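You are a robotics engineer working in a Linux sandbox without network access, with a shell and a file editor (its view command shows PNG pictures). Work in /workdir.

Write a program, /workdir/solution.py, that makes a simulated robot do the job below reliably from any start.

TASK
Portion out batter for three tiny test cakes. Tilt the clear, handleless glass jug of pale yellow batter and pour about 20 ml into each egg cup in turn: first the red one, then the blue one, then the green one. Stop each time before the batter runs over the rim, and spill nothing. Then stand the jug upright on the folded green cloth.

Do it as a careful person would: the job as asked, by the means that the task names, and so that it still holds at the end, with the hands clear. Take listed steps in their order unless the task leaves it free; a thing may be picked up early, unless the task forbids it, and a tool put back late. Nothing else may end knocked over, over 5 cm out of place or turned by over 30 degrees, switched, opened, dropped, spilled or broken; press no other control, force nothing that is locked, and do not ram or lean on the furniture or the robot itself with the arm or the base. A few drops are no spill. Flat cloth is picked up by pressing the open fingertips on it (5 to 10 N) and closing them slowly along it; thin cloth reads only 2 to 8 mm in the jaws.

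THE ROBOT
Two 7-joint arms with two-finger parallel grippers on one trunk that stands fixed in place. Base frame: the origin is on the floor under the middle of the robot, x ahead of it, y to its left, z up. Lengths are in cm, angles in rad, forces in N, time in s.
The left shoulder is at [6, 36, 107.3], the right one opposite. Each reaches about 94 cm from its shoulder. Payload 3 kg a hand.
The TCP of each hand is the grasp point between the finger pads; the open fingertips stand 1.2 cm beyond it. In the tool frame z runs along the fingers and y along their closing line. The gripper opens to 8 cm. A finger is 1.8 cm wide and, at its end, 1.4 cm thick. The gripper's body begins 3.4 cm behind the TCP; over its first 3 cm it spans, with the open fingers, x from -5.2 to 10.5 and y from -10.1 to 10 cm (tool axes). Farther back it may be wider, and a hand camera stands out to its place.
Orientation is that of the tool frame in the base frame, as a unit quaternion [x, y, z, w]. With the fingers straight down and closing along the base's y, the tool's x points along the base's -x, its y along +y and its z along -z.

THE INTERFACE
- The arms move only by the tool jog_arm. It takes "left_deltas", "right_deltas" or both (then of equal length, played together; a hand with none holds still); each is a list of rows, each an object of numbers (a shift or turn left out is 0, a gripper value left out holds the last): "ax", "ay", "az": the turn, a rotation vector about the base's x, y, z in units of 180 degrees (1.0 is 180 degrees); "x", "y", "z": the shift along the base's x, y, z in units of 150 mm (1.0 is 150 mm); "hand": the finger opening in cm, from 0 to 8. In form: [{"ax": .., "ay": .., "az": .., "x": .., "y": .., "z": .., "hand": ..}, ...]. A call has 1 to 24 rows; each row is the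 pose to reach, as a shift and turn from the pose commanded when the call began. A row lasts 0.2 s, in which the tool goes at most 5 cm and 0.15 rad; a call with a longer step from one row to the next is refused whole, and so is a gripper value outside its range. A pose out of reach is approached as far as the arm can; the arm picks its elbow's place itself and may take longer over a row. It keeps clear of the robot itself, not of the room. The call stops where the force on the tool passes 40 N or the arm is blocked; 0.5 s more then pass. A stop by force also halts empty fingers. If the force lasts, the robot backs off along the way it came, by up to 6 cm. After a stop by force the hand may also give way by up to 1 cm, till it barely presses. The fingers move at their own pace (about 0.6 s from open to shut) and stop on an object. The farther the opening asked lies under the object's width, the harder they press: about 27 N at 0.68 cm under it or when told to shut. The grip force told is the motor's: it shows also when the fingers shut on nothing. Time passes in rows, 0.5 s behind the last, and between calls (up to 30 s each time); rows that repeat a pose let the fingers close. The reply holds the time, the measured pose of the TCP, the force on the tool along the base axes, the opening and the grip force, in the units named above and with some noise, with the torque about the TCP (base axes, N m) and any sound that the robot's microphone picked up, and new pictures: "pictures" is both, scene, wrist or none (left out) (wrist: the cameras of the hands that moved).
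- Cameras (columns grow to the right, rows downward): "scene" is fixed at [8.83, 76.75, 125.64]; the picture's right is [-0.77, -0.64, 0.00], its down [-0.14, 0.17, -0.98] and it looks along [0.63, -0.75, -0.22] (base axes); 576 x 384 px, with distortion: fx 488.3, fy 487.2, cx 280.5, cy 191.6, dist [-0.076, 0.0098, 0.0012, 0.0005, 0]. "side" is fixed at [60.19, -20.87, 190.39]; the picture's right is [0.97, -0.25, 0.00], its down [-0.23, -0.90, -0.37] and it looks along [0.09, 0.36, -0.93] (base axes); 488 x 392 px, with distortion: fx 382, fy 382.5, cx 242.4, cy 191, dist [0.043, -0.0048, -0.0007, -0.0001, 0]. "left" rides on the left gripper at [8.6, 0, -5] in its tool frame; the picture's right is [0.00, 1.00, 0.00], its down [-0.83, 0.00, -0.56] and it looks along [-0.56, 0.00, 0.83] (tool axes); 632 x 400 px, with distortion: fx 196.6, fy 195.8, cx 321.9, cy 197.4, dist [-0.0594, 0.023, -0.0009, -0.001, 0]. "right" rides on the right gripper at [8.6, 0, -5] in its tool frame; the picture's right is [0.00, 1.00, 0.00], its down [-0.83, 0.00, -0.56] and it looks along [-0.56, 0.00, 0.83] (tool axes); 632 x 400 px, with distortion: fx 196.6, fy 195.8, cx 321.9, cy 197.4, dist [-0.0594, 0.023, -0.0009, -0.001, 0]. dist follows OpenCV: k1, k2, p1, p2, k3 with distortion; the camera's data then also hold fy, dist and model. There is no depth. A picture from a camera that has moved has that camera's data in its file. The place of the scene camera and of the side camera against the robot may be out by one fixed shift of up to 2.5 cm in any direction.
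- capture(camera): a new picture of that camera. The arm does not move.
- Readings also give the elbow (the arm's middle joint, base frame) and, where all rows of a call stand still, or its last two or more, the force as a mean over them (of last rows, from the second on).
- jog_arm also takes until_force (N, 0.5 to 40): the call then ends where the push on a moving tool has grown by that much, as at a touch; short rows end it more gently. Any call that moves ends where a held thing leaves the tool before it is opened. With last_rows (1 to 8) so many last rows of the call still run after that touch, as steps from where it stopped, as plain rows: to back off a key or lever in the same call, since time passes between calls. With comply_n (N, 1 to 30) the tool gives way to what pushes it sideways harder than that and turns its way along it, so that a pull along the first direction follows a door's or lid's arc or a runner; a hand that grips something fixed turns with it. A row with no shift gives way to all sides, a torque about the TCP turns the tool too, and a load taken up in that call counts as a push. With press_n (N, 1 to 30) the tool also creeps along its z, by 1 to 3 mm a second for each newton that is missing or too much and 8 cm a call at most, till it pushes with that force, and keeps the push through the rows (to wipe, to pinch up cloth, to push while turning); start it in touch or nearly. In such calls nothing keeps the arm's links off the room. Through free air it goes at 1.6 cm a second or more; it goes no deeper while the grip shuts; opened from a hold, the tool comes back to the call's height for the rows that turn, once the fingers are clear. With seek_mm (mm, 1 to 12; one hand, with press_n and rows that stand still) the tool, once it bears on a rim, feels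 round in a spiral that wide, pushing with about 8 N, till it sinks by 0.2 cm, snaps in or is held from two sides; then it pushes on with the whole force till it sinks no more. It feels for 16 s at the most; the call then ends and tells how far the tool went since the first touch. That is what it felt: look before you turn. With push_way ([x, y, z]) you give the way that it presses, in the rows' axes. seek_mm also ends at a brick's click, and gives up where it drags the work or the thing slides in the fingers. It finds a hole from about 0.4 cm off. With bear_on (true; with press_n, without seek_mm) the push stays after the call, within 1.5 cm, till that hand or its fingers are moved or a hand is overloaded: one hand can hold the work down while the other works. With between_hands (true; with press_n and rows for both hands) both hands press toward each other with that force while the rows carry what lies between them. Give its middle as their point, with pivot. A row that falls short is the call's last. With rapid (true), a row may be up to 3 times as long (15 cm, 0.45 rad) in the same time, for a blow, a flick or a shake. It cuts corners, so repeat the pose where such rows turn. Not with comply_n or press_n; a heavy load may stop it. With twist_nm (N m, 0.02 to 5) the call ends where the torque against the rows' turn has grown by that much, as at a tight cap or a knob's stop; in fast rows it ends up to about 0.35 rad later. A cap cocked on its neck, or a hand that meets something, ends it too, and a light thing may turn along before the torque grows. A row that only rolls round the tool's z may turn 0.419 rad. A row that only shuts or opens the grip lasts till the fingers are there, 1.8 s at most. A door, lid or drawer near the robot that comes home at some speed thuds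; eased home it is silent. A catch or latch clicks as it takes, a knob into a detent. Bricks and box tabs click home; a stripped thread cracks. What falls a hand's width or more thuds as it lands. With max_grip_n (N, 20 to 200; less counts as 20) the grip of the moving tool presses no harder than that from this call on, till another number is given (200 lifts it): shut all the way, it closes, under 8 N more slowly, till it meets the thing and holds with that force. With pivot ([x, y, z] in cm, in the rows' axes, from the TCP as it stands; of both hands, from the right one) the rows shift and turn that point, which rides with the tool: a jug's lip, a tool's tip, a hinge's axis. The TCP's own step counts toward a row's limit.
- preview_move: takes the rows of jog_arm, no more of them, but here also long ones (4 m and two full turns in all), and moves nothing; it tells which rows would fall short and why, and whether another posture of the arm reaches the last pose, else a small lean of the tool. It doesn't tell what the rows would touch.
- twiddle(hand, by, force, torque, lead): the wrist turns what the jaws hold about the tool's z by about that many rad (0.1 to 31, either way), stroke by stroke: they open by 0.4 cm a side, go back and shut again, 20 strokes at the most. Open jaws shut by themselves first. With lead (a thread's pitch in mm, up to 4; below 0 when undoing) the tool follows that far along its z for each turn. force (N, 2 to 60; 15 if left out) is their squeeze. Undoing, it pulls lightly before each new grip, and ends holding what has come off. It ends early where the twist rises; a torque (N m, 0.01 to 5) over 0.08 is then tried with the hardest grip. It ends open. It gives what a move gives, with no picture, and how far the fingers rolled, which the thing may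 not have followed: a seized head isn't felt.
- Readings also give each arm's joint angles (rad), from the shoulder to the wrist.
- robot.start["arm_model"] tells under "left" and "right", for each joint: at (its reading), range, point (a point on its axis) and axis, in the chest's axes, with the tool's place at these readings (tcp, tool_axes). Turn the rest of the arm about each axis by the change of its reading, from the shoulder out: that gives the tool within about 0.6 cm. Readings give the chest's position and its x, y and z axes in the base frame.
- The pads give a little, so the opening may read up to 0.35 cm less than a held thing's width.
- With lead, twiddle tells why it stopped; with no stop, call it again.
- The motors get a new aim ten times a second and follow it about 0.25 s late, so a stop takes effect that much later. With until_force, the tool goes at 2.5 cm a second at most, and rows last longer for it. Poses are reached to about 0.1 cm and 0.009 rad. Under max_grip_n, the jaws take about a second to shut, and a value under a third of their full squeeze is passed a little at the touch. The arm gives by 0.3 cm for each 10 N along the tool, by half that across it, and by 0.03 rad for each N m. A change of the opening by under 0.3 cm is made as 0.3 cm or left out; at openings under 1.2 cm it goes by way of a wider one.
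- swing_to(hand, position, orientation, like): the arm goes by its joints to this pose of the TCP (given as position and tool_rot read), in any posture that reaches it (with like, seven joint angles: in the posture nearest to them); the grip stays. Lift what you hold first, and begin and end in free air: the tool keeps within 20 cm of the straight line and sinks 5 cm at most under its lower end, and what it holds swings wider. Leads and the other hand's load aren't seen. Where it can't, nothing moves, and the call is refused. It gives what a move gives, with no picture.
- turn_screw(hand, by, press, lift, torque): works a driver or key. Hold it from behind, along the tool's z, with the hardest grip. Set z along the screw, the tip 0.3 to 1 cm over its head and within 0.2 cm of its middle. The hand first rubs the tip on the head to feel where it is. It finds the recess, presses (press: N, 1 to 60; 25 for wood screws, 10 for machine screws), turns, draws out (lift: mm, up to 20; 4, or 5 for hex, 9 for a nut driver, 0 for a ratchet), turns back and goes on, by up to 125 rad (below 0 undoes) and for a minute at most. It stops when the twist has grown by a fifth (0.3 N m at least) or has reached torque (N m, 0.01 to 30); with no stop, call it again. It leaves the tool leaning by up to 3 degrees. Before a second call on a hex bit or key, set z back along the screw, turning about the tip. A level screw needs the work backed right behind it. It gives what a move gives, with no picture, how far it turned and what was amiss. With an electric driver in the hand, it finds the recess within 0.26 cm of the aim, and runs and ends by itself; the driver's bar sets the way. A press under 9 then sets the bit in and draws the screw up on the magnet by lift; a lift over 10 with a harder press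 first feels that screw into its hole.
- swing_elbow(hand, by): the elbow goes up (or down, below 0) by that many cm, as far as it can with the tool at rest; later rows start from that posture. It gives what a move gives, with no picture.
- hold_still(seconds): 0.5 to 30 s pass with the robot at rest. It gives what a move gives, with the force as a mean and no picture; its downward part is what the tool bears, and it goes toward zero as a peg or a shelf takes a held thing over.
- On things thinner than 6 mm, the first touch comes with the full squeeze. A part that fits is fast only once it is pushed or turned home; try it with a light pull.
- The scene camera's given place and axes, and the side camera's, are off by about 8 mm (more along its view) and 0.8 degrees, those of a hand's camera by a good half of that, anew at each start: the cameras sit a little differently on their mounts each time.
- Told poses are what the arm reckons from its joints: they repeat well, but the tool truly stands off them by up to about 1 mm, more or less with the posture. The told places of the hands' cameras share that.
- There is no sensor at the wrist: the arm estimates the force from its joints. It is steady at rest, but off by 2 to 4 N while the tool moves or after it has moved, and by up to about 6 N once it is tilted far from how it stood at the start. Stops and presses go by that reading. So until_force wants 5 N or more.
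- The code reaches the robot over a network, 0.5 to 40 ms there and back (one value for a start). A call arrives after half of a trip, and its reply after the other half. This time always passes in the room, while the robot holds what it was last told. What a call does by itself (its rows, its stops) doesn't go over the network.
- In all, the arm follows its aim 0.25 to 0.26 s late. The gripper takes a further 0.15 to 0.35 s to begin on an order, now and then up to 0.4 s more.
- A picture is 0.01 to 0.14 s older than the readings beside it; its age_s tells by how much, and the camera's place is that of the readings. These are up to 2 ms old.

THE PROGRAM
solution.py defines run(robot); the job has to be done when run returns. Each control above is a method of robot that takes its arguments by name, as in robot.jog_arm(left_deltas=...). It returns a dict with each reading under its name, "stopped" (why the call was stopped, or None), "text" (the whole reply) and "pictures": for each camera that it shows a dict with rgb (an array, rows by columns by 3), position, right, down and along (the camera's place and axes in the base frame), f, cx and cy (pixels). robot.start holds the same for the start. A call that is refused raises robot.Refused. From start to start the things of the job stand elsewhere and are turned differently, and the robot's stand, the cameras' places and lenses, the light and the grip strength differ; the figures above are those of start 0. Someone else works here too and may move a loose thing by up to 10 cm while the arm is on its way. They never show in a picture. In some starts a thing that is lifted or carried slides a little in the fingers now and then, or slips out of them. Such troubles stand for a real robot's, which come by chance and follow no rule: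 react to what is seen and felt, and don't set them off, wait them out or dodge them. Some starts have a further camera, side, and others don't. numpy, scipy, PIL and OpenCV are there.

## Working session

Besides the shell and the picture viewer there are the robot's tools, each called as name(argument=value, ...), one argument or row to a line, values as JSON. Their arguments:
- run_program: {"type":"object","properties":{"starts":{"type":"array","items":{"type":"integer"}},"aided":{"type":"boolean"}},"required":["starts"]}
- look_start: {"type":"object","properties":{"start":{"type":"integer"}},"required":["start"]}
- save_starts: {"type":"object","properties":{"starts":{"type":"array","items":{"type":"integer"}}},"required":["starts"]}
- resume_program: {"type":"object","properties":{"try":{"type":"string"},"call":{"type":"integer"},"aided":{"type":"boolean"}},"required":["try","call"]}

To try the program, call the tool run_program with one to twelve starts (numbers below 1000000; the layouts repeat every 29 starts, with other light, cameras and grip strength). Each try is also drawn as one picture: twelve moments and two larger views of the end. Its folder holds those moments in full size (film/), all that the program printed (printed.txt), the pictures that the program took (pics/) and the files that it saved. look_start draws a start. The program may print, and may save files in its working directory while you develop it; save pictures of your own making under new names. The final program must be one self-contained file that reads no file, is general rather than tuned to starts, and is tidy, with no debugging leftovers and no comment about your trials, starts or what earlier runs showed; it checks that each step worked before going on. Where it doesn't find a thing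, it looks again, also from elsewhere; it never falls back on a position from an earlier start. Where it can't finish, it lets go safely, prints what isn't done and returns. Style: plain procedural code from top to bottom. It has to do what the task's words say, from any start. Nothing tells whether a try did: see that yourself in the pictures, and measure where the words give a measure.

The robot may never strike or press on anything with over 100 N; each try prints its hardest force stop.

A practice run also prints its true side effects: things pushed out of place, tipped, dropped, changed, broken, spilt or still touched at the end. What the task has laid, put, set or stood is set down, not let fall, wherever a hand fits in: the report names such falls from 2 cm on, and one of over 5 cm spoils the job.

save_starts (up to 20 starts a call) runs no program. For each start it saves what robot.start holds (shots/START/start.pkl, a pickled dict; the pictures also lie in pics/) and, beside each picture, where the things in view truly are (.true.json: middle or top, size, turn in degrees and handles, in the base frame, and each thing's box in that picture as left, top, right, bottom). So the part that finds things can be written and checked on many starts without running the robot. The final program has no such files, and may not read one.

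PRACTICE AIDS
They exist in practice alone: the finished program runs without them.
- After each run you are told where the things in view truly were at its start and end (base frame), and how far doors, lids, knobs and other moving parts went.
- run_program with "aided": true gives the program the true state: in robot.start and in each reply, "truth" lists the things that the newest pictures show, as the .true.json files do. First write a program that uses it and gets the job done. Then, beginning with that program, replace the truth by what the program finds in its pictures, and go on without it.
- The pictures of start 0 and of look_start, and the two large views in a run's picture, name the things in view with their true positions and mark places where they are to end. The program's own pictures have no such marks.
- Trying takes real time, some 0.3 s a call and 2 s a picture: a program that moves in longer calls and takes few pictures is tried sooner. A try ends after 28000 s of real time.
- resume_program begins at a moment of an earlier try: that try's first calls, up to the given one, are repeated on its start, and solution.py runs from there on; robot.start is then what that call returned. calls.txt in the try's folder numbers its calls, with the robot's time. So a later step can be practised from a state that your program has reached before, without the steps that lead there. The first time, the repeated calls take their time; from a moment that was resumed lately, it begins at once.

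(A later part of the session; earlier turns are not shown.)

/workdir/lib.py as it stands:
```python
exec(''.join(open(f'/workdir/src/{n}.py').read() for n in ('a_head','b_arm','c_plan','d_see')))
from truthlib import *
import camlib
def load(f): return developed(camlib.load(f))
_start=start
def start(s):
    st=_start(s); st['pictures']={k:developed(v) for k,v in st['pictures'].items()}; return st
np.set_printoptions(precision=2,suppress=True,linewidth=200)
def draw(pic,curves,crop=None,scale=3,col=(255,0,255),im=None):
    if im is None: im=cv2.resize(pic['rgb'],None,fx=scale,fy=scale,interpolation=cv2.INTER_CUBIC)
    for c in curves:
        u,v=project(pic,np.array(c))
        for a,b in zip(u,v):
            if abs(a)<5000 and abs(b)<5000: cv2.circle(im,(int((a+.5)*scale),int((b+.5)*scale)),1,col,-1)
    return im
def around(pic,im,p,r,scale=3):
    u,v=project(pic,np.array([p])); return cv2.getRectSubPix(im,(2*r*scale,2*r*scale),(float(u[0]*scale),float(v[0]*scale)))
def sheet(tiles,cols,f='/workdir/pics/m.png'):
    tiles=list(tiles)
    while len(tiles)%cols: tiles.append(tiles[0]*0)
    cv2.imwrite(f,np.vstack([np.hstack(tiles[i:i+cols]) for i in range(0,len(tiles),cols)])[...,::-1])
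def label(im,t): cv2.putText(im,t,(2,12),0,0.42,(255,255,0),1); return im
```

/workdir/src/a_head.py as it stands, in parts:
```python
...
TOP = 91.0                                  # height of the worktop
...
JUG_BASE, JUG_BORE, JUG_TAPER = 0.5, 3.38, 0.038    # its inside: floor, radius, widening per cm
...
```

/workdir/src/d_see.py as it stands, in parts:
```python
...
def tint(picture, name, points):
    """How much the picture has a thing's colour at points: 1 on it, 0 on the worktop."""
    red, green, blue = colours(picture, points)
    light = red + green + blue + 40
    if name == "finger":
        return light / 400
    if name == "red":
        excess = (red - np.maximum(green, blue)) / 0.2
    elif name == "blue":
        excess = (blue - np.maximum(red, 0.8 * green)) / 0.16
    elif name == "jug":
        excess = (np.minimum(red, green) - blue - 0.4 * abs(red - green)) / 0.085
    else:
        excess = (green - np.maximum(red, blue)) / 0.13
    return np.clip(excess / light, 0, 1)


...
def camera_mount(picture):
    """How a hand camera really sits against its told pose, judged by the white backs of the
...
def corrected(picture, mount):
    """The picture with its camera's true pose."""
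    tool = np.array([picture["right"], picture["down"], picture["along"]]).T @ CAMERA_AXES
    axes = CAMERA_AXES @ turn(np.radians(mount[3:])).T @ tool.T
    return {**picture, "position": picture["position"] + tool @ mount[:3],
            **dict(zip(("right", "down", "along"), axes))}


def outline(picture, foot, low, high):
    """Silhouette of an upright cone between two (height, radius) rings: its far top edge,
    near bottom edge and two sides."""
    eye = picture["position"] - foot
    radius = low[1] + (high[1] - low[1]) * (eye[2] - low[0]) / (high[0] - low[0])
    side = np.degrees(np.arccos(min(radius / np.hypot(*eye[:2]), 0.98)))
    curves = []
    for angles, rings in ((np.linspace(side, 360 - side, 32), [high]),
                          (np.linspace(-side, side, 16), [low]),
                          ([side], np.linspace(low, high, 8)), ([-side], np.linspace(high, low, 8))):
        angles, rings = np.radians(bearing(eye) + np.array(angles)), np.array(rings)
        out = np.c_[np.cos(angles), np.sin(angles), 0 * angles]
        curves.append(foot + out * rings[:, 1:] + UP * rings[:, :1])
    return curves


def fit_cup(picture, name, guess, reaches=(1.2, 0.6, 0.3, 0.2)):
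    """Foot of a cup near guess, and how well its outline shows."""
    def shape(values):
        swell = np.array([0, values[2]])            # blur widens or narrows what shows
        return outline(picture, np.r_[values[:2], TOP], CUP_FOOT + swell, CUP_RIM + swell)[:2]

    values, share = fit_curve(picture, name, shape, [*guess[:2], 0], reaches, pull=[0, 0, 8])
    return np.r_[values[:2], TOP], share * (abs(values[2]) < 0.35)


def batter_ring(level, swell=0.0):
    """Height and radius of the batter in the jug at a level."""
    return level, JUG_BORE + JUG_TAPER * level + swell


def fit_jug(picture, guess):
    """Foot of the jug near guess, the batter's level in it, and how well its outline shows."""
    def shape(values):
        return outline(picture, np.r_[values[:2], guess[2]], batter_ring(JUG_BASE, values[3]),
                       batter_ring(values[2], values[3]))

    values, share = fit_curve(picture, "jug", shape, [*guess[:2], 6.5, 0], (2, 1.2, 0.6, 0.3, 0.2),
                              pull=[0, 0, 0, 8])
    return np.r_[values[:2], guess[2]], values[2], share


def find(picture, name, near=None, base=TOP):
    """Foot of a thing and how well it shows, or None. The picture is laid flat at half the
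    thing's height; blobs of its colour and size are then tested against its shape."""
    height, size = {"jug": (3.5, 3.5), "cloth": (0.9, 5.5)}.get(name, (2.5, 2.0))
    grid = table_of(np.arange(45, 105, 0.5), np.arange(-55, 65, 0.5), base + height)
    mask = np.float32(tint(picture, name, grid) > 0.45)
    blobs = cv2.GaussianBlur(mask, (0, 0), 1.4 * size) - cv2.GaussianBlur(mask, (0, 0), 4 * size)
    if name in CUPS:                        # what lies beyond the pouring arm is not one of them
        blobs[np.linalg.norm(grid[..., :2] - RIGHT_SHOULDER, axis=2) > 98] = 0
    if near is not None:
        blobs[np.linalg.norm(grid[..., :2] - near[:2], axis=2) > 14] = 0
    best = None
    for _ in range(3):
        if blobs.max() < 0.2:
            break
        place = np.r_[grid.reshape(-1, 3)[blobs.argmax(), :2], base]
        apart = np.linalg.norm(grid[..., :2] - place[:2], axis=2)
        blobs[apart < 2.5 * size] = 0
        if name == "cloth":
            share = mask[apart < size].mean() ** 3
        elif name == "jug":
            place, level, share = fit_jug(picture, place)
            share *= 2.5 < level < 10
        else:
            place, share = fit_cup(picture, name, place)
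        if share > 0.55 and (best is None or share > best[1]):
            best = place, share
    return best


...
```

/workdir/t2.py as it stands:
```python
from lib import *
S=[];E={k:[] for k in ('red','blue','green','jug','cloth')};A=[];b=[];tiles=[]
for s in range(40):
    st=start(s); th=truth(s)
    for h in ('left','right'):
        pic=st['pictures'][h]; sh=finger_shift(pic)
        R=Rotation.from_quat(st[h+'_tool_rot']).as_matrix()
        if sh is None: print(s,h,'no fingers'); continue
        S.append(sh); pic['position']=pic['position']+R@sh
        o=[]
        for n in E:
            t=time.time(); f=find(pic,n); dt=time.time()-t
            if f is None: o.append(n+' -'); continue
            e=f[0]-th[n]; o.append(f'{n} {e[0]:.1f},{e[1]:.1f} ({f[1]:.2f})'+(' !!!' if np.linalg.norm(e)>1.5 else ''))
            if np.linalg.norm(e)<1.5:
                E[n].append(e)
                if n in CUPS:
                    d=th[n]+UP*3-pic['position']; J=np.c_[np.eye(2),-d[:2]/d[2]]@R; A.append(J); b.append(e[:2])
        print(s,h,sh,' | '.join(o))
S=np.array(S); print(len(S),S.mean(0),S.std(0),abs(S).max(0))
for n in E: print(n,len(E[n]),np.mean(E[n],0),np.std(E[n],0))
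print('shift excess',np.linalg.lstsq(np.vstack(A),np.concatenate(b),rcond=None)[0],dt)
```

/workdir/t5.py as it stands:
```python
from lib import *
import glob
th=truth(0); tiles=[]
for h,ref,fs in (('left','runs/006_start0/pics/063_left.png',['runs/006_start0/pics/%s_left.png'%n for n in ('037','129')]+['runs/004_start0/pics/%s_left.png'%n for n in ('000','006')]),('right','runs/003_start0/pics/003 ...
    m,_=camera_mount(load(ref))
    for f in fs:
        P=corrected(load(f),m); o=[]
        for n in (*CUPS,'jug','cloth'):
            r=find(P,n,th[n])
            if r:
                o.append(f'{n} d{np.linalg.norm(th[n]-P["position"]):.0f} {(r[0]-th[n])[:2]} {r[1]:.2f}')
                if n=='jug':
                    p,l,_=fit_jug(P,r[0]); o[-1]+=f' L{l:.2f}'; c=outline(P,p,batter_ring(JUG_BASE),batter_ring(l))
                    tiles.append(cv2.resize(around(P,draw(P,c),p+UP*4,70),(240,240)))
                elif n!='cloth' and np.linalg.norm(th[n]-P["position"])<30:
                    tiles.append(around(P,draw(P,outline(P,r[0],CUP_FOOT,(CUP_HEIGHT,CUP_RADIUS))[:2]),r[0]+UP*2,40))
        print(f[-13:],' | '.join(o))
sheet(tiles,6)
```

View /workdir/pics/m.png

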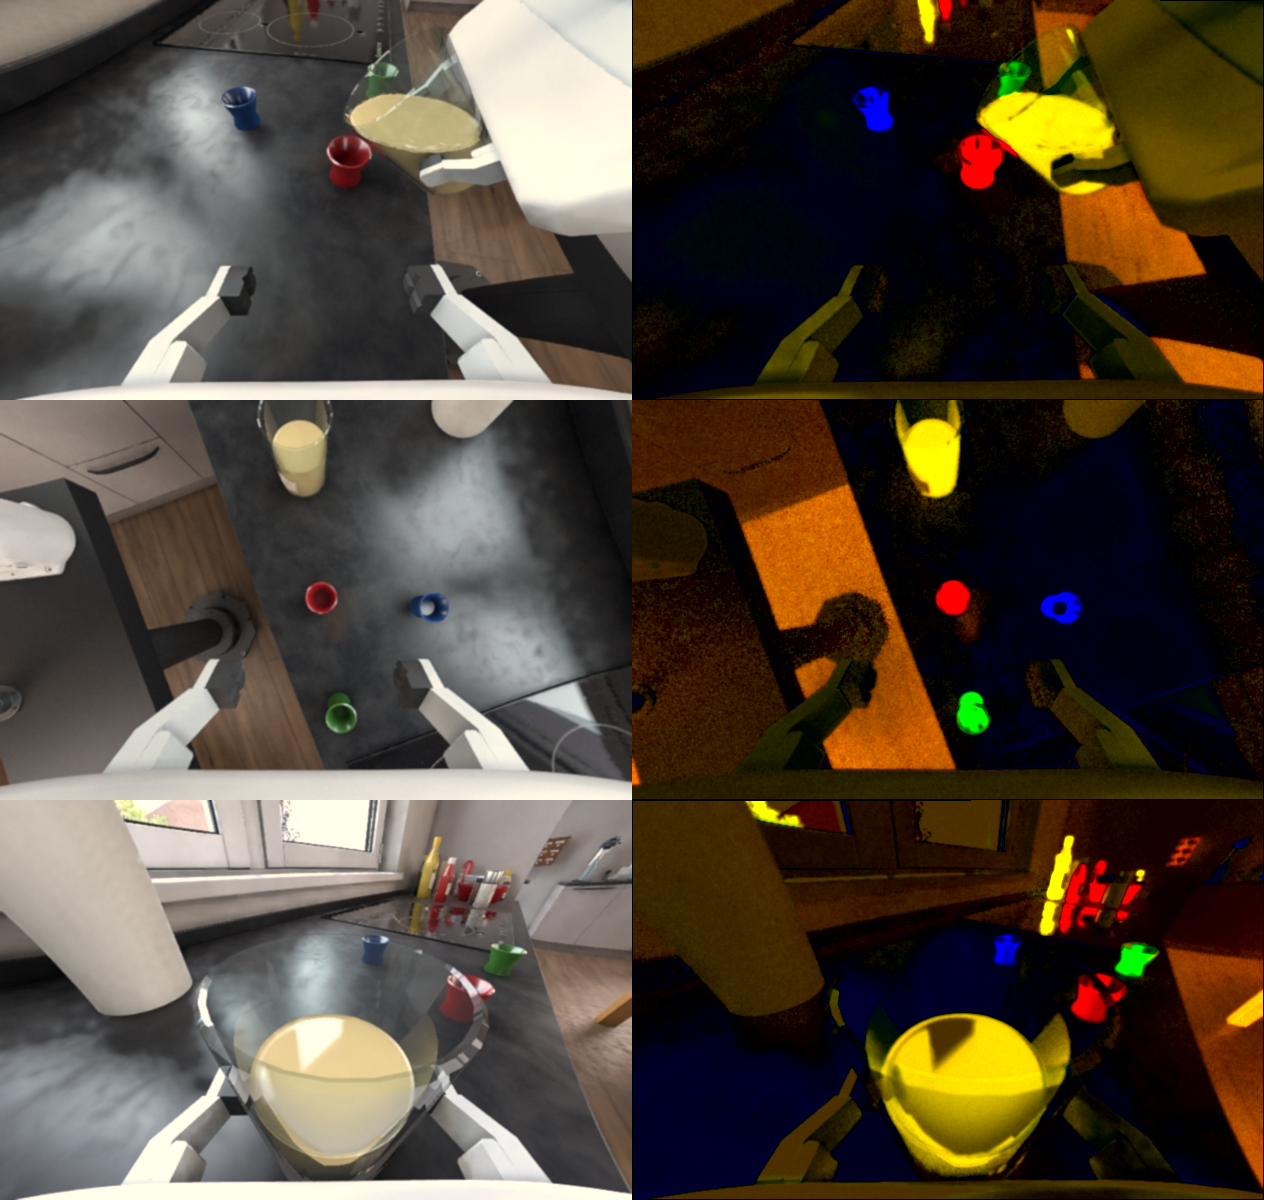

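```bash
cd /workdir && python3 - <<'E'
s=open('src/d_see.py').read()
s=s.replace("(red - np.maximum(green, blue)) / 0.2","(red - 1.5 * np.maximum(green, blue)) / 0.16")
s=s.replace("return np.clip(excess / light, 0, 1)","return np.clip(excess / light, -0.4 if name == \"jug\" else 0, 1)")
s=s.replace('"jug": (3.5, 3.5)','"jug": (5.0, 3.5)')
s=s.replace("""        swell = np.array([0, values[2]])            # blur widens or narrows what shows""","""        swell = np.array([0, 0.25 * np.tanh(values[2])])    # blur widens or narrows what shows""")
s=s.replace("pull=[0, 0, 8])\n    return np.r_[values[:2], TOP], share * (abs(values[2]) < 0.35)","pull=[0, 0, 1.5])\n    return np.r_[values[:2], TOP], share")
s=s.replace('''        return outline(picture, np.r_[values[:2], guess[2]], batter_ring(JUG_BASE, values[3]),
                       batter_ring(values[2], values[3]))
''','''        heights = np.array([0.25, np.clip(values[2], 2, 10)])
        radii = BATTER_RADIUS + JUG_TAPER * heights + 0.15 * np.tanh(values[3])
        return outline(picture, np.r_[values[:2], guess[2]], *np.c_[heights, radii])
''').replace("pull=[0, 0, 0, 8]","pull=[0, 0, 0, 1.5]")
i=s.index('def batter_ring'); j=s.index('def fit_jug'); s=s[:i]+s[j:]
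s=s.replace("np.arccos(min(radius / np.hypot(*eye[:2]), 0.98))","np.arccos(np.clip(radius / np.hypot(*eye[:2]), 0, 0.98))")
open('src/d_see.py','w').write(s)
s=open('src/a_head.py').read()
import re
s=re.sub(r"JUG_BASE, JUG_BORE.*\n","BATTER_RADIUS, JUG_TAPER = 3.5, 0.045       # the batter at the jug's foot; widening per cm\n",s)
open('src/a_head.py','w').write(s)
s=open('t5.py').read()
s=s.replace("batter_ring(JUG_BASE),batter_ring(l)","(0.25,3.51),(l,3.5+.045*l)")
open('t5.py','w').write(s)
s=open('t2.py').read()
s=s.replace("""sh=finger_shift(pic)
        R=Rotation.from_quat(st[h+'_tool_rot']).as_matrix()
        if sh is None: print(s,h,'no fingers'); continue
        S.append(sh); pic['position']=pic['position']+R@sh""","""sh,q=camera_mount(pic)
        R=Rotation.from_quat(st[h+'_tool_rot']).as_matrix()
        if q<0.7: sh=sh*0
        S.append(sh); pic=corrected(pic,sh)""").replace(">1.5",">2").replace("<1.5","<2")
open('t2.py','w').write(s)
E
python3 t5.py; python3 t2.py | grep -E '!!!| - |^[0-9]+ \[|^[a-z]' | cut -c1-220
```

```text
/037_left.png red d25 [ 0.05 -0.04] 0.56 | blue d33 [0.21 0.11] 0.92 | green d39 [-0.33 -0.12] 0.71
/129_left.png red d25 [ 0.2  -0.01] 0.67 | blue d33 [0.21 0.1 ] 0.92 | green d39 [0.18 0.35] 0.85
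/000_left.png red d52 [ 0.1  -0.35] 0.90 | blue d64 [ 0.85 -0.56] 1.00 | green d61 [ 0.05 -0.19] 0.90 | jug d49 [ 0.32 -0.18] 0.91 L8.10 | cloth d57 [ 0.8 -0.4] 1.00
/006_left.png blue d38 [0.13 0.19] 0.83 | green d46 [0.19 1.14] 0.77 | jug d16 [ 0.15 -0.2 ] 0.66 L7.18
000_right.png red d47 [-0.06 -0.  ] 0.96 | blue d54 [0.54 0.34] 1.00 | green d41 [0.06 0.15] 0.94 | jug d60 [0.2  0.52] 0.95 L7.56 | cloth d79 [-0.7  1.1] 0.83
003_right.png red d35 [ 0.03 -0.27] 0.96 | blue d40 [ 0.3  -0.02] 1.00 | green d38 [ 0.05 -0.13] 0.88 | jug d42 [-0.08 -0.16] 0.92 L7.36 | cloth d58 [-0.7 -0.9] 1.00
006_right.png red d19 [-0.01 -0.1 ] 0.56 | blue d26 [0.32 0.08] 1.00
008_right.png red d22 [-0.03 -0.12] 0.79 | blue d27 [0.29 0.03] 1.00 | jug d35 [-0.01  0.03] 0.95 L7.21
010_right.png red d33 [ 0.03 -0.07] 0.65 | blue d37 [0.18 0.03] 1.00 | green d38 [ 0.   -0.13] 0.83 | jug d39 [-0.09 -0.11] 0.84 L7.23
013_right.png red d34 [0.16 0.03] 0.62 | cloth d35 [-0.2 -0.9] 1.00
015_right.png jug d33 [-0.01 -0.13] 0.78 L7.55 | cloth d47 [-0.2 -0.4] 1.00
017_right.png jug d27 [0.02 0.06] 0.94 L7.40 | cloth d45 [-0.2 -0.9] 1.00
019_right.png jug d24 [ 0.04 -0.01] 0.84 L7.44 | cloth d41 [-0.2 -0.4] 0.98
2 left [ 0.09  0.43  0.82 -0.02 -0.53  0.43] red -0.3,-0.1 (0.92) | blue 0.2,-0.7 (0.96) | green -0.1,-0.6 (0.88) | jug 19.3,27.0 (0.56) !!! | cloth 0.3,-0.4 (1.00)
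4 left [-0.27 -0.3   1.17  0.7  -0.16  0.14] red -0.0,-0.2 (0.90) | blue 0.2,-1.0 (0.92) | green -0.1,-0.8 (0.81) | jug 26.3,34.6 (0.66) !!! | cloth 0.1,-0.3 (1.00)
5 right [-0.78  0.53  0.66  0.33  0.   -0.19] red -0.4,-0.5 (0.96) | blue -0.1,-0.4 (1.00) | green -0.6,43.2 (0.69) !!! | jug -0.1,-0.6 (1.00) | cloth -0.7,-1.1 (0.91)
7 right [-0.06  0.13 -1.42 -0.71  3.23  0.  ] red -2.0,-0.5 (0.88) !!! | blue -2.3,-0.4 (1.00) !!! | green -1.4,-0.0 (0.83) | jug -1.6,-0.5 (0.97) | cloth -2.0,-2.6 (1.00) !!!
12 left [ 0.03 -0.07 -0.67  0.25  0.29  0.51] red -0.2,-0.3 (0.98) | blue 0.0,-0.6 (1.00) | green - | jug -0.1,-0.4 (0.95) | cloth 0.0,-0.1 (1.00)
15 right [-0.83  0.4   0.46  0.15 -0.44 -0.02] red 0.0,-0.6 (0.92) | blue -0.3,-0.2 (1.00) | green 5.2,52.1 (0.69) !!! | jug 0.0,-0.1 (1.00) | cloth -0.1,-0.8 (0.89)
16 right [-0.11  0.38 -0.68  0.06 -0.41  0.15] red -0.0,-0.1 (0.98) | blue 0.1,-0.3 (1.00) | green 0.0,-0.1 (1.00) | jug 0.2,-0.1 (0.98) | cloth 1.2,-2.4 (0.88) !!!
18 left [ 0.85  0.59 -0.17  0.05 -0.36  0.68] red 0.0,-0.3 (0.96) | blue 0.4,-0.9 (0.96) | green 21.6,30.9 (0.67) !!! | jug 0.3,-0.4 (0.94) | cloth 0.8,-0.6 (0.99)
22 left [ 0.59  0.34 -0.69 -0.05 -0.46  0.22] red -0.2,-0.2 (0.81) | blue 0.0,-0.4 (0.98) | green - | jug 0.0,-0.3 (0.92) | cloth 0.1,-0.1 (1.00)
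25 left [-0.79  0.48  0.27 -0.09  0.11  0.63] red -0.7,0.0 (0.88) | blue -0.6,-0.2 (0.83) | green -2.2,2.3 (0.58) !!! | jug -0.4,-0.1 (1.00) | cloth -0.5,-0.5 (1.00)
26 left [-0.38 -0.05  0.16  0.28 -0.13  0.06] red -0.3,0.0 (0.90) | blue -0.2,-0.3 (0.96) | green -0.2,-0.0 (0.81) | jug 29.1,30.1 (0.56) !!! | cloth 0.2,-0.2 (1.00)
27 left [ 0.48  0.13 -0.5  -0.16 -0.95  0.37] red -0.0,0.3 (0.90) | blue -0.1,-0.1 (0.98) | green - | jug 0.1,-0.2 (0.92) | cloth 0.5,0.1 (1.00)
28 left [ 0.19  0.17 -0.36 -0.37  0.    0.1 ] red -0.2,0.1 (0.92) | blue -0.0,0.1 (0.96) | green - | jug -0.2,0.0 (0.94) | cloth -0.5,0.0 (1.00)
29 left [ 0.28  0.14 -0.7  -0.2  -0.63  0.08] red -0.1,-0.1 (0.96) | blue 0.3,-0.1 (0.90) | green -0.1,-0.0 (0.96) | jug 25.7,24.7 (0.67) !!! | cloth -0.2,-0.9 (1.00)
31 right [ 0.47 -0.14  0.12  0.34 -0.14  0.14] red -0.1,-0.1 (0.85) | blue -0.3,0.0 (1.00) | green -0.5,0.1 (1.00) | jug 0.0,-0.1 (0.98) | cloth 1.8,-2.4 (0.67) !!!
33 left [ 0.02  0.38 -0.08 -0.24 -0.13  0.77] red -0.2,-0.1 (0.94) | blue 0.1,-1.0 (1.00) | green - | jug -0.0,-0.4 (0.97) | cloth 0.1,-0.3 (1.00)
35 right [ 0.  0. -0. -0.  0.  0.] red -0.4,-1.3 (0.98) | blue -1.1,-1.2 (1.00) | green -0.4,-0.7 (1.00) | jug -0.2,-1.9 (0.97) | cloth -1.2,-4.2 (1.00) !!!
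37 left [-0.09 -0.25  0.77  0.17 -0.63  1.23] red -0.3,-0.1 (0.83) | blue 0.1,-1.0 (0.96) | green - | jug 0.1,-0.3 (0.98) | cloth 0.3,-0.3 (1.00)
38 left [-0.31  0.31 -0.37  0.29  0.53  0.69] red -0.3,-0.1 (0.92) | blue -0.4,-0.4 (0.96) | green -0.2,-0.4 (0.96) | jug 33.6,24.5 (0.73) !!! | cloth -0.1,-0.4 (1.00)
39 right [-0. -0.  0.  0. -0.  0.] red 0.3,-0.1 (0.94) | blue 0.5,-0.0 (1.00) | green 8.6,65.2 (0.73) !!! | jug 0.5,-0.3 (0.97) | cloth 0.7,-1.7 (0.74)
80 [-0.03  0.06  0.04  0.05 -0.16  0.18] [0.41 0.24 0.45 0.31 0.49 0.36] [0.92 0.59 1.42 0.85 3.23 1.23]
red 79 [-0.23 -0.17  0.  ] [0.25 0.28 0.  ]
blue 79 [-0.06 -0.3   0.  ] [0.35 0.39 0.  ]
green 69 [-0.13 -0.23  0.  ] [0.28 0.34 0.  ]
jug 75 [-0.08 -0.17  0.  ] [0.32 0.34 0.  ]
cloth 70 [-0.08 -0.31  0.  ] [0.45 0.54 0.  ]
shift excess [ 0.25 -0.16 -0.16] 0.0037870407104492188
```

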